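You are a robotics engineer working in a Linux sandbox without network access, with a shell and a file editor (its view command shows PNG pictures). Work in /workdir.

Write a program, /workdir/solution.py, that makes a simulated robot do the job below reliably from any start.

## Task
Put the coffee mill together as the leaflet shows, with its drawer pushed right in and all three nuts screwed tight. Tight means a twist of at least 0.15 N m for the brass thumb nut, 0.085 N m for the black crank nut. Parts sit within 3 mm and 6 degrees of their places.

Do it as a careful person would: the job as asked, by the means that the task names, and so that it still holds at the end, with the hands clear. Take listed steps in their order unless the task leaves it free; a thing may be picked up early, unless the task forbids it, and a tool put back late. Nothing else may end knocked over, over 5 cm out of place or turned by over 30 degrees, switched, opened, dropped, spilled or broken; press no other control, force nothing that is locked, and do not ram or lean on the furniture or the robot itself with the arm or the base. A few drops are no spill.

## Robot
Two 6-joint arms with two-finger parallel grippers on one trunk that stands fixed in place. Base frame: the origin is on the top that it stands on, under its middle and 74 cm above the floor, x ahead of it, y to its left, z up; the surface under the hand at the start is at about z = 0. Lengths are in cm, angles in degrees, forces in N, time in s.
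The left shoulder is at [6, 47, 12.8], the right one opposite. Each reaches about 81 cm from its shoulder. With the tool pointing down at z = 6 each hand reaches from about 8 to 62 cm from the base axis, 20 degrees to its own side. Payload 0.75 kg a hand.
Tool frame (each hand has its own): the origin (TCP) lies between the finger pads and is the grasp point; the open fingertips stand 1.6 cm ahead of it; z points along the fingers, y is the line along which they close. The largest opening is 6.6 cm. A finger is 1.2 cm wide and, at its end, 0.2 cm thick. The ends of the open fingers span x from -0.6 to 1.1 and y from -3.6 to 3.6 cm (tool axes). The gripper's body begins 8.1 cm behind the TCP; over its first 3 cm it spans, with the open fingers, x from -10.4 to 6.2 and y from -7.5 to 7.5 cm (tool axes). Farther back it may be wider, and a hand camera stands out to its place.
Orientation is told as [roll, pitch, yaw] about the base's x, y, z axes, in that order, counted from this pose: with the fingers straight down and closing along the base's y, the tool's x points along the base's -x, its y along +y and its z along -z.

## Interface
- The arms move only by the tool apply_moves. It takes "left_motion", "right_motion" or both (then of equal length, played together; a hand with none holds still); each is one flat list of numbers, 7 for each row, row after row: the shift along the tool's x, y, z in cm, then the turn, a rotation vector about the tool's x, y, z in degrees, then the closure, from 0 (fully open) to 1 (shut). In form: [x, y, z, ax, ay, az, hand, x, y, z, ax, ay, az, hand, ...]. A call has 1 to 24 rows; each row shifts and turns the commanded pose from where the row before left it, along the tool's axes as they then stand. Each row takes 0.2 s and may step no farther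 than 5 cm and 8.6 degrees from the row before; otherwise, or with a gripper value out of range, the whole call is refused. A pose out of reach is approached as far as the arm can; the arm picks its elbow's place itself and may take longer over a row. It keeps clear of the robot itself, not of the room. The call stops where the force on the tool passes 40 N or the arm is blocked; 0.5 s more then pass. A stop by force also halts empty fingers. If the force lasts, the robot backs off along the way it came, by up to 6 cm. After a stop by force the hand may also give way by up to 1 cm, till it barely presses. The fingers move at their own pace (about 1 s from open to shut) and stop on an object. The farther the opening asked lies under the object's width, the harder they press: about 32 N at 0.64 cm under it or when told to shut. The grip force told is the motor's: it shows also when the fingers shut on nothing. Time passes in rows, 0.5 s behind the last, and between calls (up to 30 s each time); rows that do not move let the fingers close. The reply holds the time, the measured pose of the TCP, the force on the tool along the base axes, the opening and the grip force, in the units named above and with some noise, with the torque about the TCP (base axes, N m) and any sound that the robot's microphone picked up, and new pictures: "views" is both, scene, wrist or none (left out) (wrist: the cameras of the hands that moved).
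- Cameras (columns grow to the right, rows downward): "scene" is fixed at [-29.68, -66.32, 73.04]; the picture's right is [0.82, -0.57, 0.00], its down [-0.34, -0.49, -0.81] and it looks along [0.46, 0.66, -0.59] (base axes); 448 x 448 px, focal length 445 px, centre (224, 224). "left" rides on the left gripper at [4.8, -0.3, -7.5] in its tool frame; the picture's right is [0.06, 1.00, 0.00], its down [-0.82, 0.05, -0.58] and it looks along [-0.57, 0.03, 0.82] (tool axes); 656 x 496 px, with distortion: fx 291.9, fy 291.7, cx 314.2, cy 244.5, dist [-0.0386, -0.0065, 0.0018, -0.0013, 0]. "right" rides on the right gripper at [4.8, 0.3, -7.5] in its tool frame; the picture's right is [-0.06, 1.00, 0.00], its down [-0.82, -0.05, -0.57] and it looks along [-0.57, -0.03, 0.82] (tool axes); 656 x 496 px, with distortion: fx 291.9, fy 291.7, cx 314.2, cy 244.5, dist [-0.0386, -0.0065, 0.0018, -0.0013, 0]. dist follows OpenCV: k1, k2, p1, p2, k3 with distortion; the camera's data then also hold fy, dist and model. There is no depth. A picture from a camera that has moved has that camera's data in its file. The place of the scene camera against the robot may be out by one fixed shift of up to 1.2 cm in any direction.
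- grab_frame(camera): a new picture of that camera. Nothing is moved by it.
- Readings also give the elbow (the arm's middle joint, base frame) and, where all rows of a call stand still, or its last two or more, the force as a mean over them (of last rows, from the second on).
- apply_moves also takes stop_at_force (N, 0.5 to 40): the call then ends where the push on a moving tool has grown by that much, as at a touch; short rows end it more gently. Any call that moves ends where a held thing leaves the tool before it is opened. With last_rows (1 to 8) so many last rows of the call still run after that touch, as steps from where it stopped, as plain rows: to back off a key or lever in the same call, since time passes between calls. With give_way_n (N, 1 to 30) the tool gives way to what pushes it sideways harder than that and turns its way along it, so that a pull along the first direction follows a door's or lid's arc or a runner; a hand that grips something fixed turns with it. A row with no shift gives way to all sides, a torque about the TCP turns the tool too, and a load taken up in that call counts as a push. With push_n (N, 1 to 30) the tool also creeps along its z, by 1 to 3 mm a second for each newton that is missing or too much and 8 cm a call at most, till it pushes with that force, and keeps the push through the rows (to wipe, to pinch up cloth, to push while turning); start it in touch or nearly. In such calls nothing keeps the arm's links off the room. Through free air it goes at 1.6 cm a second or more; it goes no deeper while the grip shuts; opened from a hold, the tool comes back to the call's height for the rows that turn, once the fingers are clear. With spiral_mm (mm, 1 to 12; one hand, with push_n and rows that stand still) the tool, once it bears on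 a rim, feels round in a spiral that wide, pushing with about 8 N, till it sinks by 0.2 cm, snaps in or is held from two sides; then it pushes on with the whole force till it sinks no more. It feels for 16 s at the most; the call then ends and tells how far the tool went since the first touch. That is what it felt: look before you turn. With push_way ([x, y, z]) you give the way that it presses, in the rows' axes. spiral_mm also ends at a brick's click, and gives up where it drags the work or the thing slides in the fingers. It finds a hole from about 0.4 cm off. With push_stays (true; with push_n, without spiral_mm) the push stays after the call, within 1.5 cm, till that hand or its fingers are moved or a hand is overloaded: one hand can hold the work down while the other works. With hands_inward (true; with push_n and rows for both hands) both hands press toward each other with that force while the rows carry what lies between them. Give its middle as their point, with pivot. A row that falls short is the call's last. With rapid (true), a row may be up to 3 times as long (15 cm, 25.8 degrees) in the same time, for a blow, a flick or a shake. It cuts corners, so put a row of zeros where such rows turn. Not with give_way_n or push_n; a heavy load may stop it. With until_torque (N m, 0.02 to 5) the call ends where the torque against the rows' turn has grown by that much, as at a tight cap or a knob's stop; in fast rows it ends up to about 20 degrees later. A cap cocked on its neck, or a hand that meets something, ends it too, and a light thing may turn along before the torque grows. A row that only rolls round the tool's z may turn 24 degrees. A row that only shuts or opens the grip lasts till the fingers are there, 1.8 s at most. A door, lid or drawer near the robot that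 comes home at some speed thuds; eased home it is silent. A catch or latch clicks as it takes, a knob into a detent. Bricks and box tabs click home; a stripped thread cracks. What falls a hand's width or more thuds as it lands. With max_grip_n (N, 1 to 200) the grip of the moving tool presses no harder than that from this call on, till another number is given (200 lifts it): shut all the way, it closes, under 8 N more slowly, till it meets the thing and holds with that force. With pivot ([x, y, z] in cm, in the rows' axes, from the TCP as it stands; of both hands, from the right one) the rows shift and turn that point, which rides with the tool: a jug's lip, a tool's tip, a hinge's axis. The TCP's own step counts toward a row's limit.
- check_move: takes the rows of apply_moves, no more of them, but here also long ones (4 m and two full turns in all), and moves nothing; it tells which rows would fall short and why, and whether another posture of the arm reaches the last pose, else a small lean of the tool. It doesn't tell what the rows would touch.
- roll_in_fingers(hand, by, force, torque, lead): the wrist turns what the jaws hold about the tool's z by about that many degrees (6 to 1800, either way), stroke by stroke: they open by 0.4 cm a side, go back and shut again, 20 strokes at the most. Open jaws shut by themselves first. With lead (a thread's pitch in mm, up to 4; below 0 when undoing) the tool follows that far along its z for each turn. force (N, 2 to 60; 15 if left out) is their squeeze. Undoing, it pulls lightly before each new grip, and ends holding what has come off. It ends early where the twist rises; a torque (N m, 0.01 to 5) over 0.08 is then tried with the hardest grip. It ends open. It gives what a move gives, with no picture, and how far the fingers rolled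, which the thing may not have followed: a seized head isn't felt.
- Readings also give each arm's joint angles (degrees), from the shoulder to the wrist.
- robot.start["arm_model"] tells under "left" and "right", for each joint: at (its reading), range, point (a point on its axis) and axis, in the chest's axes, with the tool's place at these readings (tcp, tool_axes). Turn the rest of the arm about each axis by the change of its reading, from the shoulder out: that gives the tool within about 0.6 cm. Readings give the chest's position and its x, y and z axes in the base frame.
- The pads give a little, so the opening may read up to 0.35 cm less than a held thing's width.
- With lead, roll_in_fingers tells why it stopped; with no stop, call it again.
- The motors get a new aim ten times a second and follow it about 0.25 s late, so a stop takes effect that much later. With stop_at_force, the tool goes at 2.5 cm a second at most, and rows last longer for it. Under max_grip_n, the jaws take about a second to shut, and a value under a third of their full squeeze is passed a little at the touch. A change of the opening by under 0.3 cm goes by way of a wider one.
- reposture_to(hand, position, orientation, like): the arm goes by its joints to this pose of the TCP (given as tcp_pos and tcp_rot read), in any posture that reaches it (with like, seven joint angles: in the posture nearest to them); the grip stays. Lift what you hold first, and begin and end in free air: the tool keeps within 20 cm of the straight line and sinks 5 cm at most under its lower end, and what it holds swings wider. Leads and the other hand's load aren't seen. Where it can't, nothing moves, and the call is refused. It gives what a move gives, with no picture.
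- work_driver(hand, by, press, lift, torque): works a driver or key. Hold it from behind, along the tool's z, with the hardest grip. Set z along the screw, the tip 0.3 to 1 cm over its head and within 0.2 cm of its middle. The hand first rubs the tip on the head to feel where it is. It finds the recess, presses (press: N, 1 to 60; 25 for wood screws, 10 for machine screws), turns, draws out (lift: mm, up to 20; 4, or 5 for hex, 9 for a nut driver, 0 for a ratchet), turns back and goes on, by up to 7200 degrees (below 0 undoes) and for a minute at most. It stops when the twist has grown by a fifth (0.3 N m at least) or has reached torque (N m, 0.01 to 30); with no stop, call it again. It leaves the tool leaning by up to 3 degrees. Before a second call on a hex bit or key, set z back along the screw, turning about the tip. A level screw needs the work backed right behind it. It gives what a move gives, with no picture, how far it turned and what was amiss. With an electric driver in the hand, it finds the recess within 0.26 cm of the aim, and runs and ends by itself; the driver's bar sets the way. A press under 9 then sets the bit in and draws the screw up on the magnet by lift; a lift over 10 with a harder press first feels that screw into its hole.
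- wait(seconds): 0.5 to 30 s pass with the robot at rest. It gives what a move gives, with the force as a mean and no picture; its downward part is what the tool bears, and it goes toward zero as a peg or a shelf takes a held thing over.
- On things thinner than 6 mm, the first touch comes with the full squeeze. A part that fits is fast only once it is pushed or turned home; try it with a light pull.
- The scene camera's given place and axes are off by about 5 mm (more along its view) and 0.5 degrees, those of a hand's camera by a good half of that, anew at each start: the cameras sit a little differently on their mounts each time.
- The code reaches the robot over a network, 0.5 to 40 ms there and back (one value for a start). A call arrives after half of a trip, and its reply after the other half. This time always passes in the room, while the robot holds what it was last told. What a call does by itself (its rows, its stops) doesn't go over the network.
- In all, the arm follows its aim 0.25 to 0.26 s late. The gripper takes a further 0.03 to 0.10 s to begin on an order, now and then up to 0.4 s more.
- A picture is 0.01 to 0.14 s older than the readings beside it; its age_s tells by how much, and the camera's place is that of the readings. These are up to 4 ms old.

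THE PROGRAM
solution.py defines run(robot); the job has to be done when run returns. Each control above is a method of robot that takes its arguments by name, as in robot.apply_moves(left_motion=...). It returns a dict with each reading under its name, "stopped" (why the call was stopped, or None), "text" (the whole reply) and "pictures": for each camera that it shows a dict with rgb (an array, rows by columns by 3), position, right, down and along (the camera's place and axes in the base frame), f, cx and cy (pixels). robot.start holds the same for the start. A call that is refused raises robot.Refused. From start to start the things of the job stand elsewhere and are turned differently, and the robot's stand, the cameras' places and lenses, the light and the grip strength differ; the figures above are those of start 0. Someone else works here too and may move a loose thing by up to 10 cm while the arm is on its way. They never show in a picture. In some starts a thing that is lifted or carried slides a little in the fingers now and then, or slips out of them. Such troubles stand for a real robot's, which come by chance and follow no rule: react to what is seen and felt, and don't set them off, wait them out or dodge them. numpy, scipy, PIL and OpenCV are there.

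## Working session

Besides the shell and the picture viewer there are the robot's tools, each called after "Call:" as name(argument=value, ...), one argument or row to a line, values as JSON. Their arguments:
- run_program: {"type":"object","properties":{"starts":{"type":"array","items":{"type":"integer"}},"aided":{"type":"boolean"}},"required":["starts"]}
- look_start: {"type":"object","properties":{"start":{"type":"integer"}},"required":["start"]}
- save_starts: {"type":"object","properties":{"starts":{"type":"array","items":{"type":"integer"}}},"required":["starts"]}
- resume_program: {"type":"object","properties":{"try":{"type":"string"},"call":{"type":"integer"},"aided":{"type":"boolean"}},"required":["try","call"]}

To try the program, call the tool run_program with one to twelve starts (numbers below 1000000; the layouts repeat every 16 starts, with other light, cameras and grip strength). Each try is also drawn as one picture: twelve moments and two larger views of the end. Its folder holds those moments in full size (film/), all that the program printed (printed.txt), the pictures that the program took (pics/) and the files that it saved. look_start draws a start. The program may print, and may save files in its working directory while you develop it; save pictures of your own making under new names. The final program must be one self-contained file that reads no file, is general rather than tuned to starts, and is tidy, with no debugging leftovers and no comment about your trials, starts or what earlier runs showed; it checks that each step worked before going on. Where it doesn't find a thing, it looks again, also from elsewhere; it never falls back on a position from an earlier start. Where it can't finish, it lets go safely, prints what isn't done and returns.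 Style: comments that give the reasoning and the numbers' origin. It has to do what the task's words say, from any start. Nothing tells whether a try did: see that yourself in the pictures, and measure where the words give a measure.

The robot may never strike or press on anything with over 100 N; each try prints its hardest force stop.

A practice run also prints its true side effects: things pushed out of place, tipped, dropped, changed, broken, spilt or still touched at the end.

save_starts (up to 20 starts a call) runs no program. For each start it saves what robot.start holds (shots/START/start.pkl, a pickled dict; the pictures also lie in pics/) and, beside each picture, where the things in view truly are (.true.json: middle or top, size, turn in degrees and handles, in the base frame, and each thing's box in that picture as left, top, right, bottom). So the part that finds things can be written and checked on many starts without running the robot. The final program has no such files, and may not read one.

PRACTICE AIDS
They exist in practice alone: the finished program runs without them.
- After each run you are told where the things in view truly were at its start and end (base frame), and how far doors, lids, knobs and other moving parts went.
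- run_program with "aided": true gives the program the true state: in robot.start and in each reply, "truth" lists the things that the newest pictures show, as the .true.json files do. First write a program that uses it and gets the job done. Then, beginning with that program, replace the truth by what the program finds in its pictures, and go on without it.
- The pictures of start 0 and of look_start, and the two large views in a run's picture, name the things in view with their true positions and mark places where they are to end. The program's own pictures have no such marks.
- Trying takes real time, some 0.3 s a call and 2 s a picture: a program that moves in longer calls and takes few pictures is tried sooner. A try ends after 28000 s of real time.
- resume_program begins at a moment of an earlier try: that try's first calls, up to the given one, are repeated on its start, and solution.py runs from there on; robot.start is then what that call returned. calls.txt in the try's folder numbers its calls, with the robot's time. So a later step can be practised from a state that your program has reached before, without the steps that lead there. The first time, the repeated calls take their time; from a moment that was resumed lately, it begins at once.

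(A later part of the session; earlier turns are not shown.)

```bash
cd /workdir; cat src/c_arm.py
```

```text
# ------------------------------------------------------------------------------------------ the arms

OPEN = 6.6  # the largest opening
FINGERTIP = 1.58  # ahead of the TCP


class FingerEdges:
    """The edges of the open fingers that the hand's own camera sees, as measured in its pictures."""

    def __init__(self, width):
        lines = np.array([[(0.8, 0, 1.576), (-0.02, 0, 1.576), (0, -1, 0)],  # from, to, outward
                          [(0.882, 0.21, 1.5), (1.767, 2.224, -3), (1, 0, 0)],
                          [(-0.196, 0.018, 1.394), (-2.341, 0.618, -4.5), (-1, -1, 0)],
                          [(0.93, 0.76, -4.31), (0.779, 0.637, -3.416), (-1, 0, 0)]])
        lines[:, :2, 1] += width / 2
        start, end, self.outward = np.repeat(np.concatenate([lines, lines * [1, -1, 1]]), 24, axis=0).swapaxes(0, 1)
        self.points = start + (end - start) * np.tile((np.arange(24) + 0.5) / 24, 8)[:, None]
        self.tangents = unit(end - start)

    def outline(self, pose, others=()):
        return np.arange(len(self.points)), np.ones(len(self.points), bool)


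def finger_solids(width):
    """Both fingers, slightly too thick, for what they hide from the camera."""
    blade = capped(rect(-3.16, 2.46, 0.74, 3.36, -6.5), rect(-0.19, 0.96, -0.06, 0.24, 1.64))
    bulge = np.array([(1.85, -3.7), (2.3, -4), (2.75, -4.6), (2.85, -5.3), (2.6, -6), (3.2, -7.2), (0, -7.2), (0, -3.7)])
    root = capped(*(np.insert(bulge, 1, y, axis=1) for y in (0.55, 2.6)))
    one = [loft + [0, width / 2, 0] for loft in (blade, root)]
    return Shape(*one, *((loft * [1, -1, 1])[:, ::-1] for loft in one), pitch=9)


def hand_boxes(width):
    """Boxes (low corner, high corner) round the hand in tool axes, measured in the other hand's pictures."""
    y = width / 2
    finger = np.array([[(-0.45, y, 0.8), (1.05, y + 0.55, 1.6)], [(-0.75, y, 0), (1.2, y + 0.9, 0.8)],
                       [(-1.6, y + 0.15, -2.3), (1.65, y + 1.8, 0)], [(-2.9, y + 0.4, -8.1), (2.9, y + 2.7, -2.3)]])
    body = np.array([[(-2.4, -7.5, -10.5), (2.4, 7.5, -8.1)],  # the rail
                     [(-3.5, -3, -11), (6.2, 3, -8.1)],  # the links that drive the fingers
                     [(-10.6, -2.4, -14.5), (-3, 2.4, -9.6)],  # the housing that stands out
                     [(-3.3, -3.3, -23.5), (3.3, 3.3, -10.5)]])  # the wrist
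    return np.concatenate([finger, np.sort(finger * [1, -1, 1], axis=1), body])


def box_distance(boxes, points):
    """The least distance from the boxes to the points; below 0 where a point is inside."""
    if not len(points):
        return 99.0
    beyond = np.abs(points[:, None] - boxes.mean(1)) - (boxes[:, 1] - boxes[:, 0]) / 2
    return float((norm(np.maximum(beyond, 0), axis=-1) + np.minimum(beyond.max(-1), 0)).min())


def lowest(boxes, pose):
    """The height of the boxes' lowest corner."""
    return (boxes * pose[2, :3]).min(1).sum(1).min() + pose[2, 3]


def distance_to(cloud, boxes, pose, enough):
    """The least distance from boxes to a cloud (a k-d tree), but no more than enough."""
    middles, radii = apply(pose, boxes.mean(1)), norm(boxes[:, 1] - boxes[:, 0], axis=1) / 2
    back = inv(pose)
    for k in np.flatnonzero(cloud.query(middles, distance_upper_bound=radii.max() + enough)[0] < radii + enough):
        near = cloud.data[cloud.query_ball_point(middles[k], radii[k] + max(enough, 0))]
        enough = min(enough, box_distance(boxes[k:k + 1], apply(back, near)))
    return enough


class Trouble(Exception):
    """A step did not work; it may be worth another try."""


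class Arm:
    """One arm.  Its methods take and give true poses: its readings, corrected by `errors`."""

    JOINTS = [0, 1, 3, 4, 5, 6]  # of the seven readings, the third is no joint

    def __init__(self, robot, name):
        self.robot, self.name, start = robot, name, robot.start
        model, chest = start["arm_model"][name], np.array(start["chest position"])
        self.zero, self.limits, self.hinges, axes = (np.array(model[key], float)[self.JOINTS]
                                                     for key in ("at", "range", "point", "axis"))
        self.hinges, self.axes = self.hinges + chest, unit(axes)
        self.spins = np.zeros((6, 4, 4))  # each joint's turn is the exponential of this matrix times its angle
        self.spins[:, :3, :3] = np.cross(np.eye(3), self.axes[:, None])
        self.spins[:, :3, 3] = np.cross(self.hinges, self.axes)
        left, _, right = np.linalg.svd(np.transpose(model["tool_axes"]))
        self.zero_tool = frame(model["tcp"] + chest, left @ right)
        self.side = np.sign(self.hinges[0, 1])
        self.errors = np.zeros(9)  # what to add to the six joint readings, and a shift of the whole arm
        self.lead = np.zeros(6)  # how far each joint's aim lies ahead of the joint
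        self.closure = 0.0
        self.held = self.grasp = None  # the part in the hand, and its pose in tool axes
        self.read(start)

        # The camera sits some millimetres off its told place.  The open fingers show by how much.
        view = View(start["pictures"][name])
        self.told_mount = inv(self.reading) @ view.told

        def mount(x):
            return frame(x[:3]) @ self.told_mount @ frame(turn=x[3:])

        edges = FingerEdges(self.width)
        fit = best_fit(lambda: [Outline(view, edges, lambda x: inv(mount(x)), step=dark_inside)],
                       0.4 * np.vstack([np.zeros(6), np.eye(6)[:2], -np.eye(6)[:2]]), [0.3] * 3 + [0.2] * 3,
                       (14, 8, 5, 3, 2, 1, 0.7), enough=0.85)
        self.mount, self.mount_score = mount(fit.x), fit.score

    # Kinematics

    def chain(self, joints):
        """The tool's pose as it would be read at these joint angles, its Jacobian, and the joints' places."""
        angles = np.radians(joints - self.zero)[:, None, None]
        turns = np.eye(4) + np.sin(angles) * self.spins + (1 - np.cos(angles)) * self.spins @ self.spins
        links = np.array(list(itertools.accumulate(turns, np.matmul)))
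        places = (links[:, :3, :3] @ self.hinges[..., None])[..., 0] + links[:, :3, 3]
        axes = (links[:, :3, :3] @ self.axes[..., None])[..., 0]
        pose = links[-1] @ self.zero_tool
        return pose, np.vstack([np.radians(np.cross(axes, pose[:3, 3] - places)).T, axes.T]), places

    def unchain(self, pose, joints):
        """Joint angles for a pose as it would be read, by Newton's method; None if it is out of reach."""
        joints = np.array(joints, float)
        for _ in range(14):
            here, slopes, _ = self.chain(joints)
            left = gap(pose, here)
            if np.abs(left).max() < 2e-3:
                return joints
            step = np.linalg.solve(slopes.T @ slopes + 1e-6 * np.eye(6), slopes.T @ left)
            joints += step * min(1, 45 / np.abs(step).max())
        return None

    def tool_at(self, joints, errors=None):
        errors = self.errors if errors is None else errors
        return frame(errors[6:]) @ self.chain(joints + errors[:6])[0]

    def joints_for(self, pose, near=None):
        """Joint readings for a true pose; None where the arm can't or shouldn't go.

        A new plan (near: None) leaves 3 degrees more to spare, for the corrections that will follow.
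        """
        spare = 3 if near is None else 0
        if near is None:  # elbow up, facing the pose, and rolled about right
            toward = pose[:2, 3] - self.hinges[0, :2]
            near = np.array([np.degrees(np.arctan2(toward[1], toward[0])) * self.axes[0, 2], 10, 80, 0, 90, 0])
            here, slopes, _ = self.chain(near)
            near[5] = np.clip(gap(pose, here)[3:] @ slopes[3:, 5], -145, 145)
        joints = self.unchain(frame(-self.errors[6:]) @ pose, near + self.errors[:6])
        if joints is None:
            return None
        joints -= self.errors[:6]
        joints[5] = near[5] + wrap(joints[5] - near[5]) if abs(near[5]) < 150 else wrap(joints[5])
        # Furniture stands close behind the shoulders: leaning back by over 32 degrees meets it.
        # A wrist pitched under 10 degrees, or an elbow nearly straight, is near a singularity.
        low = np.minimum(np.maximum(self.limits[:, 0] + 2, [-180, -30, 10, -100, 10, -180]) + spare, near - 0.3)
        high = np.maximum(self.limits[:, 1] - 2 - spare, near + 0.3)
        return joints if (joints > low).all() and (joints < high).all() else None

    @property
    def tool(self):
        return self.tool_at(self.joints)

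    def read(self, reply):
        roll, pitch, yaw = map(rot, np.diag(reply[self.name + "_tcp_rot"]))
        self.reading = frame(reply[self.name + "_tcp_pos"], yaw @ pitch @ roll @ FINGERS_DOWN)
        # The tool's pose is read more finely than the joints are.
        self.joints = self.unchain(self.reading, np.array(reply[self.name + "_joint angles"])[self.JOINTS])
        self.width, self.squeeze = reply[self.name + "_width"], reply[self.name + "_finger_force"]
        self.force = np.array(reply[self.name + "_wrist_force"])
        self.torque = np.array(reply[self.name + "_ft_torque"])

    def look(self):
        view = View(self.robot.grab_frame(camera=self.name)["pictures"][self.name])
        view.arm, view.joints = self, self.unchain(view.told @ inv(self.told_mount), self.joints)
        view.pose = self.tool_at(view.joints) @ self.mount
        view.fingers = [(finger_solids(self.width), inv(self.mount))]
        return view

    # Motion

    def slack(self):
        """How far a joint's aim must lead before friction lets it move; the shoulder's grows with reach."""
        reach = norm(self.reading[:2, 3] - self.hinges[0, :2])
        return np.array([0.12, 0.2 + 0.012 * reach, 0.45, 0.12, 0.27, 0.13])

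    def rows(self, path):
        """The steps (shift and turn) from each of a list of joint angles to the next."""
        poses = [self.chain(joints)[0] for joints in path]
        return [gap(inv(a) @ b, np.eye(4)) for a, b in zip(poses, poses[1:])]

    def motion(self, rows):
        return {self.name + "_motion": [float(value) for row in rows for value in (*row, self.closure)]}

    def allows(self, path):
        """Asks the robot whether it would follow a path; near its own body it would swerve."""
        path = np.array([self.joints, *path])
        along = np.r_[0, np.cumsum(np.abs(np.diff(path, axis=0)).max(1) + 1e-6)]
        even = np.column_stack([np.interp(np.linspace(0, along[-1], 25), along, joint) for joint in path.T])
        return "short" not in self.robot.check_move(**self.motion(self.rows(even)))["text"]

    def play(self, rows, **options):
        """Plays rows with the present closure.  Returns why they stopped, or None."""
        for first in range(0, len(rows), 24):
            self.reply = self.robot.apply_moves(**self.motion(rows[first:first + 24]), **options)
            self.read(self.reply)
            if self.reply["stopped"]:
                self.lead = np.zeros(6)  # a stop sets the aim to where the arm is
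                return self.reply["stopped"]
        return None

    def follow(self, path, pace=1.0, touching=False, **options):
        """Goes through a list of joint angles, with each joint's aim leading by what friction takes."""
        before, slack = self.joints, self.slack()
        aims, last = [before + self.lead], before
        for joints in path:
            # Rows of 3 cm and 7 degrees at a pace of 1.  Joints that are there already get no lead.
            sizes = np.abs(self.rows(np.linspace(last, joints, 5))).reshape(4, 2, 3)
            count = int(np.ceil(4 * (norm(sizes, axis=2) / [3, 7]).max() / pace))
            way = np.clip((joints - last) / 0.06, -1, 1)
            aims += list(np.linspace(last, joints, max(count, 1) + 1)[1:] + slack * way)
            last = joints
        stopped = self.play(self.rows(aims + aims[-1:]), **options)  # the last row lets the arm come to rest
        if not stopped:
            self.lead, moved = aims[-1] - self.joints, self.joints - before
            if not touching:
                # A joint that has moved trails by just the slack, one that hasn't by no more than that.
                # Each call's aim scatters by some 0.1 degrees, so a short move is not believed in full.
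                slack, sure = self.slack(), np.clip(np.abs(moved) / 0.1 - 0.5, 0, 1)
                trail = sure * slack * np.where(way == 0, np.sign(moved), np.sign(way))
                trail += (1 - sure) * np.clip(self.lead, -slack, slack)
                self.lead += (trail - self.lead) * min(1, 0.6 + np.abs(moved).max() / 10)
        return stopped

    def line(self, start, end, joints):
        """Joint angles along a straight line, from joints (at start) on; None if it leaves the reach."""
        size, path = gap(end, start), [joints]
        for share in np.linspace(0, 1, 2 + int(max(norm(size[:3]) / 2.9, norm(size[3:]) / 6.9)))[1:]:
            path.append(self.joints_for(between(start, end, share), path[-1]))
            if path[-1] is None:
                return None
        return path[1:]

    def slide(self, goal, **options):
        """Goes straight to a pose.  Returns why it stopped, or None."""
        path = self.line(self.tool, goal, self.joints)
        if path is None:
            raise Trouble(f"the {self.name} arm can't go straight to {goal[:3, 3].round(1)}")
        return self.follow(path, **options)

    def glide(self, goal, down_to, step=0.3):
        """Comes down to a height over goal, in steps that each correct the last.  False if it is held up.

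        Joints that keep moving one way trail steadily, so this ends within about 0.5 mm of the line;
        correcting on the spot makes them reverse, and is out by up to 3 mm.
        """
        stalls, height = 0, (self.tool - goal)[2, 3]
        while height > down_to + 0.1 and stalls < 2:
            before, drop = height, (height - down_to) / np.ceil((height - down_to) / step)
            if self.slide(raised(goal, height - drop), pace=0.5):
                return False
            height = (self.tool - goal)[2, 3]
            stalls = stalls + 1 if before - height < 0.4 * drop else 0
        return stalls < 2

    def press(self, force, distance=0.0, turn=0.0, way=(0, 0, -1), **options):
        """Creeps on, for about a distance at most, till it pushes with a force; it may roll meanwhile."""
        tool, joints = self.tool, self.joints
        ahead = self.rows([joints, self.line(tool, frame(way) @ tool, joints)[-1]])[0][:3]
        rows = [np.zeros(6)] * int(np.clip(4 + distance / 0.2, 4, 24))
        if turn:
            rows = [np.array([0, 0, 0, 0, 0, turn / 22])] * 22 + [np.zeros(6)] * 2
        self.play(rows, push_n=force, push_way=unit(ahead).tolist(), **options)
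        self.lead = np.zeros(6) if self.reply["stopped"] else self.slack() * np.clip((self.joints - joints) / 0.3, -1, 1)

    def roll(self, angle, **options):
        """Turns the last joint alone.  Returns why it stopped, or None."""
        count = int(np.ceil(abs(angle) / 22))
        return self.play([np.array([0, 0, 0, 0, 0, angle / count])] * count + [np.zeros(6)], **options)

    def grip(self, width):
        """Opens or shuts the fingers toward a width."""
        self.closure = float(np.clip(1 - width / OPEN, 0, 1))
        return self.play([np.zeros(6)])

    # Keeping clear

    def clearance(self, pose, cloud, width=None, enough=3.0):
        """The hand's least distance to a cloud and, but for the fingertips, to the table."""
        boxes = hand_boxes(self.width if width is None else width)
        return distance_to(cloud, boxes, pose, min(enough, lowest(boxes[[2, 3, 6, 7, 8, 9, 10, 11]], pose)))

    def room(self, path, cloud):
        """The least distance that hand, load and forearm keep along a path, up to 2 cm."""
        least = 2.0
        for start, end in zip(path, path[1:]):
            for joints in np.linspace(start, end, 1 + int(np.ceil(np.abs(end - start).max() / 3))):
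                pose, _, places = self.chain(joints + self.errors[:6])
                pose = frame(self.errors[6:]) @ pose
                forearm = cloud.query(np.linspace(places[2], places[4], 6), distance_upper_bound=6)[0].min()
                least = self.clearance(pose, cloud, enough=min(least, pose[2, 3] - 1.6, forearm - 4))  # 8 cm wide
                if self.held:
                    load, where = self.held.shape.bounds[None], pose @ self.grasp
                    least = distance_to(cloud, load, where, min(least, lowest(load, where)))
                if least < 0.4:
                    return least
        return least

    def rest_pose(self):
        """Well to the arm's own side, clear of the other arm's work."""
        return hand_pose((30, 41 * self.side, 21), -14 * self.side)

    def rise(self, pose, joints):
        """Joint angles straight above a pose, every 3 cm, as far as the arm reaches."""
        steps = [joints]
        while len(steps) < 8 and steps[-1] is not None:
            steps.append(self.joints_for(raised(pose, 3 * len(steps)), steps[-1]))
        return [step for step in steps if step is not None]

    def route(self, goal, cloud):
        """A clear path to goal: straight up, across in the joints' own arcs, straight down; or None."""
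        joints = self.joints_for(goal)
        if joints is None:
            return None
        ups, downs = self.rise(self.tool, self.joints), self.rise(goal, joints)
        rooms = [[self.room([step, step], cloud) for step in steps] for steps in (ups, downs)]
        vias = [[]] + [[self.joints_for(hand_pose((23, 27 * self.side, z), -50 * self.side))] for z in (18, 27)]
        best, most = None, 0.4
        for up, down, via in sorted(itertools.product(range(len(ups)), range(len(downs)), range(3)),
                                    key=lambda choice: max(choice[:2]) + sum(choice[:2]) / 2 + 7 * choice[2]):
            if min(rooms[0][up], rooms[1][down]) > most:
                room = self.room([ups[up], *vias[via], downs[down]], cloud)
                path = ups[1:up + 1] + vias[via] + downs[down::-1]
                if room > most and self.allows(path):
                    best, most = path, room + 0.3
        return best

    def travel(self, goal, cloud, path=None):
        path = path or self.route(goal, cloud)
        if path is None:
            raise Trouble(f"the {self.name} arm has no clear way to {goal[:3, 3].round(1)}")
        stopped = self.follow(path)
        if stopped:
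            raise Trouble(stopped)

    def viewpoint(self, target, distance, yaw, lean=0.0, above=22):
        """The tool pose that shows a target at a distance, so many degrees above the picture's middle."""
        pose = hand_pose((0, 0, 0), yaw, lean)
        spot = distance * np.array([0, -np.sin(np.radians(above)), np.cos(np.radians(above))])
        return frame(np.asarray(target) - apply(pose @ self.mount, spot)) @ pose
```

```bash
cd /workdir; cat src/d_parts.py src/e_find.py
```

```text
# ----------------------------------------------------------------------------------------- the parts
# Sizes were measured in close pictures.  Each part's origin is the middle of its underside.

TOP = 10.0  # the case's top face; its front faces its own -x
STUDS = ((-5.6, 5.6), (5.6, -5.6))
FRONT, FLOOR = -6.4, 0.8  # the case's front face and the floor of the drawer's opening

CASE = Shape(
    capped(square(7.5, 0.4, 0), square(7.5, 0.4, 0.6), square(7.3, 0.2, FLOOR), square(6.4, 0, FLOOR),
           square(6.4, 0, 8.6), square(7.1, 0.4, 8.6), square(7.1, 0.4, TOP),
           *turned([(2.5, TOP), (2.5, 8.6), (1.7, 8.6), (1.7, 7.4), (0.45, 7.4), (0.45, 6.4)])),
    box(FRONT - 0.002, -6, -2.9, 2.9, FLOOR, 5.3),  # only the rim of the opening
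    *(capped(*turned([(0.3, TOP), (0.3, 11.7)], stud, 12)) for stud in STUDS), pitch=0.2)

DRAWER = Shape(  # origin: behind the front plate
    capped(rect(0, 10.5, -2.8, 2.8, 0), rect(0, 10.5, -2.8, 2.8, 4.25),
           rect(0.4, 10.1, -2.4, 2.4, 4.25), rect(0.4, 10.1, -2.4, 2.4, 0.4)),
    box(-0.5, 0, -3.3, 3.3, 0, 4.7),
    along_x(capped(*turned([(0.45, 0.5), (0.45, 1.3), (0.9, 1.55), (0.9, 2.35), (0.75, 2.5)], (2.35, 0), 24))), pitch=0.15)

SPINDLE = Shape(
    capped(*turned([(0.4, 0), (0.4, 1.1), (1.54, 1.1), (1.33, 2.3), (0.83, 3.7), (0.52, 3.7), (0.52, 8.9)]),
           hexagon(0.91, 8.9), hexagon(0.91, 10.7), *turned([(0.3, 10.9), (0.3, 11.75), (0.2, 11.85)])))
BLOCK = Shape(capped(square(3.2, 0.5, 0), square(3.2, 0.5, 1.8)), pitch=0.15)

BURR = Shape(ring(*turned([(1.88, 0), (2.27, 0), (2.4, 0.13), (2.4, 2.05), (2.25, 2.2), (1.88, 2.2)])))

EAR_RIM = np.where((loop(1, 0, n=24)[:, :1] < -0.01) & [True, False, False], 3, loop(1.09, 0, (7.92, 0), 24))
EAR = [ring(loop(0.38, 0, (7.92, 0), 24), EAR_RIM, EAR_RIM + [0, 0, 0.42], loop(0.38, 0.42, (7.92, 0), 24)),
       box(-0.58, 0.58, 1.05, 3.9, 3.5, 3.998)]
HOPPER = Shape(  # the ears lie along x, the bridge along y
    ring(*turned([(2.48, 0), (3.35, 0), (3.35, 0.48), (2.88, 0.48), (3.2, 1.3), (3.7, 2.2), (4.02, 3.1), (4.2, 4),
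                  (3.89, 4), (3.4, 2.2), (2.48, 0.4)])),
    ring(*turned([(0.86, 2.8), (1.3, 2.8), (1.3, 4), (0.86, 4)])),
    *EAR, *(loft * [-1, -1, 1] for loft in EAR), pitch=0.12)

THUMB_NUT = Shape(capped(*turned([(0.8, 0), (0.8, 1.3), (1.03, 1.5), (1.03, 2.4), (0.89, 2.65)])))
BUSH = Shape(ring(*turned([(0.56, 0), (0.75, 0), (0.75, 0.8), (1.1, 0.8), (1.1, 1.89), (0.99, 2), (0.56, 2)])))
COVER = Shape(ring(*turned([(1.14, 0), (4.3, 0), (4.3, 0.23), (1.7, 0.32), (1.7, 1.11), (1.61, 1.2), (1.14, 1.2)], n=48)))
COLLAR = Shape(ring(hexagon(0.98, 0), notched(1.94, 0.24, 0), notched(1.94, 0.24, 0.9), hexagon(0.98, 0.9)))
CRANK = Shape(  # the knob lies toward +x
    ring(hexagon(0.98, 0), loop(1.1, 0), loop(1.1, 0.93), hexagon(0.98, 0.93)),
    box(0.9, 6.8, -0.43, 0.43, 0, 0.45), box(-3.7, -0.9, -0.43, 0.43, 0, 0.45),
    capped(*turned([(1.27, 0), (1.27, 1.1), (1.05, 1.3)], (-3.8, 0))),
    capped(*turned([(0.52, 0.45), (0.6, 1), (0.94, 1.9), (0.96, 2.4), (0.65, 3.08)], (6.24, 0), 24)))
CRANK_NUT = Shape(capped(*turned([(1.12, 0), (1.12, 1), (0.99, 1.4), (0.75, 1.7), (0.42, 1.91), (0.1, 2)])))

# The leaflet stands on an easel, facing its own -x; the robot's mast stands at the base's origin.
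LEAFLET = Shape(capped(rect(0, 19.3, -21, 21, 0), rect(13, 14, -21, 21, 26.5)), pitch=0.5)
MAST = Shape(capped(*turned([(4.4, 0), (4.4, 4.2), (3.5, 4.2), (3.3, 10)]), loop(1.7, 10, (-0.5, 0)),
                    loop(1.7, 50, (-20.5, 0))), pitch=9)
ARM_FOOT = Shape(capped(*turned([(10.6, 0), (10.6, 1.2), (6, 1.2), (6, 8), (5, 8), (5, 16)], n=18)), pitch=9)
KEEP_OUT = Shape(capped(*turned([(9.6, 0), (9.6, 15)])), pitch=9)  # what the robot keeps clear round each foot
WALL = Shape(box(51.5, 51.6, -25, 55, 0, 45), pitch=9)  # the table, 60 cm deep, stands against it


# How a part is held: its width there, the place of the fingertips in the part's axes, the hand's yaws
# against it, and how far toward the camera the part lies on the pads (0.35: their middle; 0: the roll axis).
Grip = namedtuple("Grip", "width point yaws ahead", defaults=(range(-180, 180, 15), 0.35))


class Thing:
    """Something on the table.  It is sought by its colour, in a map of the table at the height `level`.

    period is the least turn after which it looks the same; 0 for round things.
    """

    def __init__(self, name, shape, colour=None, level=0.0, period=0, grip=None):
        self.name, self.shape, self.colour, self.level, self.period = name, shape, colour, level, period
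        self.grip = grip
        self.pose = None  # on the table; None while unknown, held or mounted
        self.last_seen = np.array([15.0, 0.0])

    def hold(self, yaw, lean=0):
        """The tool's pose in the part's axes."""
        return hand_pose(self.grip.point, yaw, lean) @ frame((-self.grip.ahead, 0, -FINGERTIP))

    def alike(self, pose):
        """The poses in which it looks the same as in this one."""
        return [pose @ flat(0, 0, yaw) for yaw in range(0, 360, self.period or 15)]


# ------------------------------------------------------------------------------------ finding things

CELL = 0.25  # the maps of the table have this grid
MAP_X, MAP_Y = np.float32(np.meshgrid(np.arange(-12, 52, CELL), np.arange(-58, 48, CELL)))


def seen_on_map(view, images, level, hidden):
    """A picture's layers, laid on the map at a height; NaN where it does not show the place."""
    back = inv(view.pose).astype(np.float32)
    x, y, z = (MAP_X * row[0] + MAP_Y * row[1] + (level * row[2] + row[3]) for row in back[:3])
    ahead = x * x + y * y < 1.8 * z * np.abs(z)
    maps = np.full((len(images), *MAP_X.shape), np.nan, np.float32)
    if ahead.any():
        pixels = view.pixels(np.stack([x, y, z], -1))
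        shown = ahead & view.within(pixels) & (view.sample(pixels, hidden.astype(np.float32)) < 0.01)
        maps[:, shown] = [view.sample(pixels, image.astype(np.float32))[shown] for image in images]
    return maps


def footprint(shape, yaw):
    """The shape from above as a filter for maps: it weighs its own area against a rim of 0.75 cm."""
    corners = apply(flat(0, 0, yaw), shape.corners)[:, :2] / CELL
    half = int(np.abs(corners).max()) + 5
    area = np.zeros((2 * half + 1,) * 2, np.uint8)
    for triangle in np.round((corners + half)[shape.triangles] * 8).astype(np.int32):
        cv2.fillConvexPoly(area, triangle, 1, shift=3)
    rim = cv2.dilate(area, cv2.getStructuringElement(cv2.MORPH_ELLIPSE, (7, 7))) - area
    return (area / area.sum() - rim / rim.sum()).astype(np.float32)


def likely_places(evidence, shape, yaws, count):
    """The best (score, pose) matches of a shape's footprint with a map of values from 0 to 1."""
    evidence = np.nan_to_num(evidence, nan=0.35).astype(np.float32)
    scores = np.array([cv2.filter2D(evidence, -1, footprint(shape, yaw)) for yaw in yaws])
    best, places = scores.max(0), []
    for _ in range(count):
        at = np.unravel_index(best.argmax(), best.shape)
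        places.append((best[at], flat(MAP_X[at], MAP_Y[at], yaws[scores[:, at[0], at[1]].argmax()])))
        best[np.hypot(MAP_X - MAP_X[at], MAP_Y - MAP_Y[at]) < 1.8] = -1
    return places


def ramp(value, low, high):
    return np.clip((value - low) / (high - low), 0, 1)


def finger_mask(view):
    return cv2.dilate(view.cover(*view.fingers[0]), np.ones((5, 5), np.uint8))


def about_top(x):
    """A small move of the case, about the middle of its top."""
    return frame((0, 0, TOP)) @ twist(x) @ frame((0, 0, -TOP))


def sight_case(view, guess, sigma, blurs, others=(), starts=(np.zeros(6),)):
    """Fits the case in all six freedoms.  The fit's pose is where this picture's camera has it."""
    base = inv(view.pose) @ guess
    fit = best_fit(lambda: [Outline(view, CASE, lambda x: base @ about_top(x), others, wood_inside)],
                   starts, sigma, blurs, enough=0.85)
    fit.view, fit.seen, fit.pose = view, base @ about_top(fit.x), guess @ about_top(fit.x)
    return fit


def discover_case(view):
    """Finds the case, but for quarter turns, in a picture from above, by its red wood; None if it isn't there."""
    redness = ramp(np.log((view.smooth[..., 0] + 8) / (view.smooth[..., 1] + 8)), 0.1, 0.3)
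    top = Shape(box(-7.1, 7.1, -7.1, 7.1, 0, 1), pitch=9)
    places = likely_places(seen_on_map(view, [redness], TOP, finger_mask(view))[0], top, range(-45, 45, 5), 2)
    fit = max((sight_case(view, place, [1, 1, 1, 4, 4, 4], (10, 6, 4, 2, 1, 0.8)) for _, place in places),
              key=lambda fit: fit.score)
    return fit if fit.score > 0.6 and fit.count > 120 else None


def face_case(sightings):
    """Turns the sightings so that the studs stand where they show, with the front toward the robot."""
    def quarters(fit):
        first = 90 * np.round((yaw_of(sightings[0].pose) - yaw_of(fit.pose)) / 90)
        return [flat(0, 0, first + extra) for extra in (0, -90 * np.sign(yaw_of(sightings[0].pose)))]

    def stud_hits(fit, quarter):
        studs = Outline(fit.view, CASE, lambda x: fit.seen @ quarter, keep=lambda points: points[:, 2] > TOP + 0.1)
        studs.search(None, 3)
        return (studs.strengths * (np.abs(studs.offsets) < 1.2)).max(1).sum()

    choice = np.argmax(np.sum([[stud_hits(fit, quarter) for quarter in quarters(fit)] for fit in sightings], axis=0))
    return [sight_case(fit.view, fit.pose @ quarters(fit)[choice], [1, 1, 1, 4, 4, 4], (2, 1, 0.8)) for fit in sightings]


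def calibrate(sightings):
    """Sets the arms' errors so that all sightings agree on one case standing on the table; returns that.

    The wrist's readings are up to several degrees off, those of the big joints under one.
    """
    arms = list(dict.fromkeys(fit.view.arm for fit in sightings))
    sigma = np.r_[np.tile([1, 0.7, 0.7, 3, 3, 3, 0.1, 0.1, 0.15], len(arms)), 99, 99, 999]
    floor = np.diag(np.square([0.06, 0.06, 0.04, 0.15, 0.15, 0.15]))  # what joint offsets can't explain
    whiten = [np.linalg.cholesky(inv(fit.cov + floor)).T for fit in sightings]
    top = frame((0, 0, TOP))

    def misfit(x):
        rows = []
        for fit, weights in zip(sightings, whiten):
            arm = fit.view.arm
            seen = arm.tool_at(fit.view.joints, x[9 * arms.index(arm):][:9]) @ arm.mount @ fit.seen
            rows.append(weights @ gap(inv(flat(*x[-3:]) @ top) @ seen @ top, np.eye(4)))
        return np.r_[np.ravel(rows), x / sigma]

    first = sightings[0].pose
    x = np.r_[np.zeros(9 * len(arms)), first[:2, 3], yaw_of(first)]
    for _ in range(4):
        now = misfit(x)
        slopes = np.column_stack([(misfit(x + nudge) - now) / 1e-3 for nudge in 1e-3 * np.eye(len(x))])
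        x -= np.linalg.lstsq(slopes, now, rcond=None)[0]
    for k, arm in enumerate(arms):
        arm.errors = x[9 * k:9 * k + 9]
    return flat(*x[-3:]), np.sqrt(np.square(misfit(x)[:6 * len(sightings)]).reshape(-1, 6).mean(1))


def colour_maps(view, hidden):
    """How well each pixel suits each kind of thing, from 0 to 1, judged against the table's colour.

    The limits lie between what the table (shadows included) and the parts show in many lights.
    """
    logs = np.log(view.smooth + 8)
    layers = logs[..., 0] - logs[..., 1], logs[..., 2] - logs[..., 1], logs[..., 1]
    work = (MAP_X > -3) & (MAP_X < 30) & (np.abs(MAP_Y) < 36)
    on_table = seen_on_map(view, layers, 0, hidden)[:, work]
    on_table = on_table[:, ~np.isnan(on_table[0])]
    table = np.median(on_table, axis=1) if on_table.size else np.median(layers, axis=(1, 2))
    red, blue, light = (layer - usual for layer, usual in zip(layers, table))
    maps = {"any": np.maximum(ramp(np.hypot(red, blue), 0.06, 0.16), ramp(-light, 0.8, 1.2)),
            "green": ramp(-red, 0.08, 0.2),
            "brass": ramp(-blue, 0.15, 0.4),
            "beech": ramp(red, 0.08, 0.18) * ramp(-blue, -0.12, -0.02) * ramp(blue, -0.55, -0.4),
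            "black": ramp(-light, 0.25, 0.7) * ramp(blue, -0.08, 0.02) * ramp(red, -0.14, -0.06),
            "steel": ramp(blue, 0.04, 0.14),
            "white": ramp(blue, 0.04, 0.14) * ramp(light, -0.8, -0.3)}
    return {kind: image.astype(np.float16) for kind, image in maps.items()}


def in_camera(view, known):
    """(shape, pose) pairs in a camera's axes, less those that can't be in its picture."""
    placed = [(shape, inv(view.pose) @ pose) for shape, pose in known]
    return [(shape, pose) for shape, pose in placed if view.within(view.pixels(apply(pose, shape.cloud[::7]))).any()]


def locate(shape, guess, views, known, blurs=(8, 5, 3, 2, 1, 0.8), shake=0.15):
    """Fits a shape that rests on the table.  Each camera may be turned a little (shake, degrees)."""
    def placed(x):
        return frame(x[:3]) @ guess @ flat(0, 0, x[3])

    def outline(k, view):
        return Outline(view, shape, lambda x: frame(turn=(*x[4 + 2 * k:6 + 2 * k], 0)) @ inv(view.pose) @ placed(x),
                       in_camera(view, known))

    fit = Fit([outline(k, view) for k, view in enumerate(views)], np.zeros(4 + 2 * len(views)),
              [1, 1, 0.1, 10] + [shake] * 2 * len(views), blurs)
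    fit.pose = placed(fit.x)
    return fit


class Search:
    """Seeks things on the table in a set of pictures.  known: (shape, pose) of what is accounted for."""

    def __init__(self, views, known):
        self.views, self.known = views, []
        self.hidden = [finger_mask(view) for view in views]
        for shape, pose in known:
            self.account_for(shape, pose)
        self.colours = [colour_maps(view, hidden) for view, hidden in zip(views, self.hidden)]

    def account_for(self, shape, pose):
        self.known.append((shape, pose))
        for view, hidden in zip(self.views, self.hidden):
            hidden |= cv2.dilate(view.cover(shape, inv(view.pose) @ pose), np.ones((3, 3), np.uint8))

    def evidence(self, thing):
        """A place counts if no picture shows bare table there, and if it shows the right colour."""
        maps = np.ma.masked_invalid([seen_on_map(view, (colours["any"], colours[thing.colour]), thing.level, hidden)
                                     for view, colours, hidden in zip(self.views, self.colours, self.hidden)])
        return ((maps[:, 0].min(0) + maps[:, 1].mean(0)) / 2).filled(np.nan)

    def shown(self, shape, pose):
        """(view, share of the shape in sight, its colours) for the three pictures that show it best."""
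        found = []
        for view, colours, hidden in zip(self.views, self.colours, self.hidden):
            points = apply(inv(view.pose) @ pose, shape.cloud)
            pixels = view.pixels(points)
            column, row = np.round(pixels[view.within(pixels) & (points[:, 2] > 1)]).astype(int).T
            free = hidden[row, column] == 0
            share = free.sum() / len(points)
            if share > 0.4:
                found.append((share ** 2 / norm(points.mean(0)), view,
                              {kind: image[row[free], column[free]].mean(dtype=float) for kind, image in colours.items()}))
        return [entry[1:] for entry in sorted(found, key=lambda entry: -entry[0])[:3]]

    def judge(self, thing, guess):
        """Fits the thing near a guess.  The fit's worth, 0 to 1, joins its edges and its colour."""
        shown = self.shown(thing.shape, guess)
        if not shown:
            return None
        near = [(shape, pose) for shape, pose in self.known if norm((pose - guess)[:3, 3]) < 25]
        fit = locate(thing.shape, guess, [view for view, _ in shown], near, shake=0.3)
        colour = np.mean([colours[thing.colour] for _, colours in self.shown(thing.shape, fit.pose) or shown])
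        fit.worth = fit.score * np.sqrt(colour)
        return fit

    def find(self, thing):
        """The best fit at the likeliest places, or None."""
        yaws = np.arange(0, thing.period, 7.5) if thing.period else [0]
        ways = [np.eye(4)]
        if thing.period == 360:  # a footprint hardly tells one end from the other
            ways.append(flat(*thing.shape.bounds.sum(0)[:2], 180))
        best = None
        for match, place in likely_places(self.evidence(thing), thing.shape, yaws, 5):
            if match < 0.12 or (best and best.worth > 0.6):
                break
            fits = filter(None, [best] + [self.judge(thing, place @ way) for way in ways])
            best = max(fits, key=lambda fit: fit.worth, default=None)
        return best if best and best.worth > 0.4 and best.count > 40 else None
```

```bash
cd /workdir; cat src/f_cell.py src/g_hand.py
```

```text
# ------------------------------------------------------------------------------- what stands where

class Cell:
    """The two arms and all that is known about the table."""

    def __init__(self, robot):
        self.robot = robot
        self.arms = self.left, self.right = Arm(robot, "left"), Arm(robot, "right")
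        self.case = Thing("case", CASE)
        self.leaflet = Thing("leaflet", LEAFLET, "any", 0.3)
        self.hopper = Thing("hopper", HOPPER, "green", 0.4, 180, Grip(2.6, (0, 0, 3), (90, -90, 75, 105, -75, -105)))
        self.drawer = Thing("drawer", DRAWER, "beech", 2, 360, Grip(5.6, (2.2, 0, 2.3), (0,)))
        self.block = Thing("spindle block", BLOCK, "beech", 1.5, 90)
        self.spindle = Thing("spindle", SPINDLE, "steel", 1, 60, Grip(1.04, (0, 0, 5.9)))
        self.cover = Thing("cover", COVER, "brass", 0.2, 0, Grip(3.4, (0, 0, 0.5)))
        self.crank = Thing("crank", CRANK, "steel", 0.4, 360, Grip(2.2, (0, 0, 0.25), (0, 180, 15, -15, 165, -165), 0.15))
        self.burr = Thing("ring burr", BURR, "black", 2.1, 0, Grip(4.8, (0, 0, 1.5)))
        self.collar = Thing("collar", COLLAR, "black", 0.6, 60, Grip(3.7, (0, 0, 0.2), range(-165, 180, 30), 0.15))
        self.crank_nut = Thing("crank nut", CRANK_NUT, "black", 1, 0, Grip(2.24, (0, 0, 0.25), ahead=0.1))
        self.bush = Thing("bush", BUSH, "white", 1.7, 0, Grip(2.2, (0, 0, 1.05)))
        self.thumb_nuts = [Thing("thumb nut", THUMB_NUT, "brass", 2, 0, Grip(2.06, (0, 0, 1.1), ahead=0)) for _ in STUDS]
        # Large things are sought first: their knobs and bosses could pass for the small ones.
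        self.loose = [self.hopper, self.drawer, self.block, self.spindle, self.cover, self.crank, self.burr,
                      self.collar, self.crank_nut, self.bush, *self.thumb_nuts]
        self.mounted = {}  # part: its pose in the case's axes
        self.surveyed = False

    def on_case(self, case=None, but=()):
        case = self.case.pose if case is None else case
        return [(part.shape, case @ pose) for part, pose in self.mounted.items() if part not in but]

    def known(self, but=()):
        """(shape, pose) of everything whose place is known."""
        things = [thing for thing in (self.case, self.leaflet, *self.loose) if thing.pose is not None and thing not in but]
        return [(MAST, frame()), *((ARM_FOOT, flat(*arm.hinges[0, :2])) for arm in self.arms),
                *((thing.shape, thing.pose) for thing in things), *self.on_case(but=but)]

    def cloud(self, but=()):
        """Points on everything that a hand must keep clear of."""
        points = [apply(pose, shape.cloud) for shape, pose in self.known(but)] + [WALL.cloud]
        points += [apply(flat(*arm.hinges[0, :2]), KEEP_OUT.cloud) for arm in self.arms]
        if not self.surveyed:  # parts are under 13 cm high, and the leaflet stands at the far side
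            points += [Shape(box(-6, 45, -40, 40, 12, 13), box(38, 55, -55, 8, 0, 27), pitch=9).cloud]
        return cKDTree(np.concatenate(points), leafsize=32, balanced_tree=False)

    def rest(self, arm):
        if norm((arm.tool - arm.rest_pose())[:3, 3]) > 2:
            arm.travel(arm.rest_pose(), self.cloud())

    def other(self, arm):
        return self.right if arm is self.left else self.left

    def view_from(self, arm, target, distance, yaw, lean=0, above=22):
        """A picture of a target, from as near the wanted side as the arm can get; None if it can't."""
        cloud = self.cloud()
        for turn, more in itertools.product((0, 20, -20, 45, -45), (0, 7, -7, 15, -15)):
            pose = arm.viewpoint(target, distance, yaw + turn, lean + more, above)
            path = arm.clearance(pose, cloud) > 1.5 and arm.route(pose, cloud)
            if path:
                arm.travel(pose, cloud, path)
                return arm.look()
        return None

    def tour(self, arm, stops, turn=0):
        """Pictures from a list of stops given for the left arm; the right arm's are their mirror image."""
        self.rest(self.other(arm))
        views = [self.view_from(arm, (x, y * arm.side, z), distance, (yaw + turn) * arm.side, lean, above)
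                 for (x, y, z), distance, yaw, lean, above in stops]
        return [view for view in views if view]

    def survey(self):
        """Finds the case, learns the arms' errors from it, and finds the parts."""
        # target, distance, yaw, lean, degrees above the picture's middle
        middle = [((19, 0, TOP), 23, -70, 0, 12), ((19, 0, TOP), 20, -10, 0, 10), ((19, 0, TOP), 20, -135, 0, 8)]
        views, sightings = [], []
        for arm in self.arms:
            for turn in (0, 25, -25):
                new = self.tour(arm, middle, turn)
                views += new
                sightings += filter(None, map(discover_case, new))
                if sum(fit.view.arm is arm for fit in sightings) >= 3:
                    break
            else:
                raise Trouble(f"the {arm.name} hand's camera does not find the case")
            views += self.tour(arm, self.SIDE_STOPS)
        sightings = face_case(sightings)
        self.case.pose, misfits = calibrate(sightings)
        while misfits.max() > 4 and len(sightings) > 4:  # one that disagrees is a wrong fit
            del sightings[misfits.argmax()]
            self.case.pose, misfits = calibrate(sightings)
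        for view in views:
            view.pose = view.arm.tool_at(view.joints) @ view.arm.mount
        search = Search(views, self.known())
        self.leaflet.pose = likely_places(search.evidence(self.leaflet), LEAFLET, range(-20, 21, 4), 1)[0][1]
        search.account_for(LEAFLET, self.leaflet.pose)
        self.surveyed = True
        self.identify(search, [thing for thing in self.loose if thing is not self.spindle])

    SIDE_STOPS = [((6, 12, 0), 30, -100, 0, 22), ((7, 22, 0), 28, -170, 0, 22), ((20, 20, 0), 30, -170, 0, 24),
                  ((5, 30, 0), 28, -100, 14, 24), ((20, 30, 0), 29, -60, 10, 24), ((32, 16, 0), 31, -20, 0, 24)]

    def identify(self, search, things):
        for thing in things:
            fit = search.find(thing)
            thing.pose = fit.pose if fit else None
            if fit:
                search.account_for(thing.shape, thing.pose)
            if fit and thing is self.block:
                self.spindle.pose = raised(thing.pose, 0.7)
                search.account_for(SPINDLE, self.spindle.pose)


# ---------------------------------------------------------------------------------- taking and placing

class Handling(Cell):
    """Picks parts off the table and brings them somewhere."""

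    def ease(self, arm, pose, width, cloud, roll=0):
        """How well a pose suits an arm: its room, less a little for a wound-up wrist.  None if it won't do."""
        joints = arm.joints_for(pose)
        if joints is None or arm.joints_for(raised(pose, 3.5)) is None:
            return None
        room = arm.clearance(pose, cloud, width, enough=1.5)
        return room - abs(joints[5] - roll) / 150 if room > 0.25 else None

    def best_goal(self, arm, thing, hold, goals, cloud):
        """(ease, goal) for the goal that is easiest to reach with the thing held so; None if none will do."""
        roll = -130 if thing in (self.crank_nut, *self.thumb_nuts) else 0  # a nut needs a long first stroke
        eases = [(self.ease(arm, raised(goal @ hold, 1.5), thing.grip.width + 1, cloud, roll), goal) for goal in goals]
        return max((entry for entry in eases if entry[0] is not None), key=lambda entry: entry[0], default=None)

    def grasps(self, thing, goals, leans):
        """Yields (arm, hold) that suit both the thing's place and a goal: upright first, the nearer arm first."""
        cloud = self.cloud(but=[thing])
        for arm in sorted(self.arms, key=lambda arm: norm(arm.hinges[0] - thing.pose[:3, 3])):
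            for lean in leans:
                holds = [thing.hold(yaw, lean) for yaw in thing.grip.yaws]
                eases = [self.ease(arm, thing.pose @ hold, thing.grip.width + 1.6, cloud) for hold in holds]
                ranked = []
                for ease, k in sorted(((ease, k) for k, ease in enumerate(eases) if ease is not None), reverse=True)[:5]:
                    there = self.best_goal(arm, thing, holds[k], goals, cloud)
                    if there:
                        ranked.append((ease + there[0], k))
                yield from ((arm, holds[k]) for _, k in sorted(ranked, reverse=True))

    def spot(self, arm, thing):
        """Looks at a thing from where the hand is.  Returns how far it is from where it was thought to be."""
        view, before = arm.look(), thing.pose
        sought = self.block if thing is self.spindle else thing  # polished steel shows less well than its block
        search = Search([view], self.known(but=[thing, sought]))
        fit = search.judge(sought, sought.pose)
        if not fit or fit.worth < 0.5:
            fit = max(filter(None, (fit, search.find(sought))), key=lambda fit: fit.worth, default=None)
        if not fit or fit.worth < 0.4:
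            thing.pose = sought.pose = None
            thing.last_seen = before[:2, 3]
            return np.inf
        sought.pose = fit.pose
        if thing is self.spindle:
            thing.pose = locate(SPINDLE, raised(fit.pose, 0.7), [view], [(BLOCK, fit.pose)], (5, 3, 2, 1, 0.8)).pose
        if thing is self.collar:  # its notches repeat every 30 degrees, the hole in it every 60
            thing.pose = max((locate(COLLAR, fit.pose @ flat(0, 0, yaw), [view], [], (3, 2, 1, 0.8)) for yaw in (-10, 0, 10)),
                             key=lambda fit: fit.score).pose
        return norm((thing.pose - before)[:2, 3])

    def seek(self, thing):
        """Looks for a thing that is not where it was: round that place first, then all over the table."""
        sought = self.block if thing is self.spindle else thing
        near = sorted(self.arms, key=lambda arm: norm(arm.hinges[0, :2] - thing.last_seen))
        target = (*thing.last_seen, 0)
        heading = np.degrees(np.arctan2(*(thing.last_seen - near[0].hinges[0, :2])[::-1]))
        self.rest(near[1])
        views = []
        for look in (lambda: [self.view_from(near[0], target, 29, heading + turn, above=16) for turn in (-45, 45)],
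                     lambda: self.tour(near[0], self.SIDE_STOPS), lambda: self.tour(near[1], self.SIDE_STOPS),
                     lambda: self.tour(near[0], self.SIDE_STOPS, 40), lambda: self.tour(near[1], self.SIDE_STOPS, 40)):
            views = views[-8:] + [view for view in look() if view]
            self.identify(Search(views, self.known(but=[thing, sought])), [sought])
            if thing.pose is not None:
                return
        raise Trouble(f"the {thing.name} is nowhere to be seen")

    def reach_for(self, thing, goals, leans):
        """Brings an open hand over the thing.  Returns (arm, hold), or None if no grasp suits."""
        cloud = self.cloud()
        for arm, hold in self.grasps(thing, goals, leans):
            self.rest(self.other(arm))
            hover = raised(thing.pose @ hold, thing.shape.bounds[1, 2] - thing.grip.point[2] + 2)
            if thing is self.spindle:  # open fingers pass down along its shaft
                hover = raised(thing.pose @ hold, 3.5)
            arm.closure = 0.0
            path = arm.route(hover, cloud)
            if path:
                arm.travel(hover, cloud, path)
                return arm, hold
        return None

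    def take(self, thing, goals, leans=(0, -12, 12, -24, 24, -35, 35)):
        """Picks a thing up so that it can be brought to one of the goals.  Returns the arm that holds it."""
        for _ in range(6):
            if thing.pose is None:
                self.seek(thing)
            reached = self.reach_for(thing, goals, leans)
            if not reached:
                raise Trouble(f"no hand can get at the {thing.name}")
            arm, hold = reached
            height, before = (arm.tool - thing.pose @ hold)[2, 3], thing.pose
            if self.spot(arm, thing) > 1:
                continue
            if thing.period in (30, 60):  # keep the hand's heading, to within the part's own pattern
                hold = flat(0, 0, 30 * np.round(yaw_of(inv(thing.pose) @ before) / 30)) @ hold
            arm.slide(raised(thing.pose @ hold, height))
            arm.closure = max(0.0, 1 - (thing.grip.width + 1.8) / OPEN)
            if not arm.glide(thing.pose @ hold, 1.1, 1.5) or self.spot(arm, thing) > 0.6 or not arm.glide(thing.pose @ hold, 0):
                arm.slide(raised(arm.tool, height))
                continue
            arm.grip(0)
            arm.held, arm.grasp = thing, inv(arm.tool) @ thing.pose
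            arm.grasp[1, 3] -= apply(arm.grasp, thing.grip.point)[1]  # the jaws draw it to their middle
            if abs(arm.width - thing.grip.width) > 0.5:
                self.let_go(arm, height)
                continue
            thing.pose = None
            arm.slide(raised(arm.tool, 2.5), pace=0.3)
            self.check_load(arm, arm.look())
            return arm
        raise Trouble(f"the {thing.name} could not be picked up")

    def check_load(self, arm, view):
        """Finds how the held part lies in the fingers now."""
        thing = arm.held
        if arm.width < thing.grip.width - 0.6:
            arm.held, thing.last_seen = None, arm.tool[:2, 3]
            raise Trouble(f"the {thing.name} has left the fingers")
        middle = frame((thing.grip.ahead, 0, FINGERTIP - 0.4))

        def grasp(x):
            return middle @ twist(x) @ inv(middle) @ arm.grasp

        def fitted(sigma, blurs, starts):
            return best_fit(lambda: [Outline(view, thing.shape, lambda x: inv(arm.mount) @ grasp(x))], starts, sigma, blurs, 0.75)

        fit = fitted([0.1, 0.05, 0.05, 0.5, 1, 2], (3, 2, 1.5, 1, 0.8), [np.zeros(6)])
        if fit.score < 0.7:  # it can slide along the pads and turn about the line between them
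            slips = [np.array([x, 0, z, 0, tip, 0]) for x, z, tip in
                     ((0, 0, 0), (0, 0.3, 0), (0.3, 0, 0), (-0.3, 0, 0), (0, 0, 10), (0, 0, -10))]
            wide = fitted([0.4, 0.05, 0.4, 1, 12, 6], (9, 6, 4, 2, 1, 0.8), slips)
            fit = wide if wide.score > fit.score + 0.08 else fit
        arm.grasp = grasp(fit.x)
        return fit

    def let_go(self, arm, rise, play=1.4):
        """Opens the fingers by some play and lifts them off the part."""
        arm.grip(arm.width + play)
        arm.held = None
        arm.slide(raised(arm.tool, rise), pace=0.4)
```

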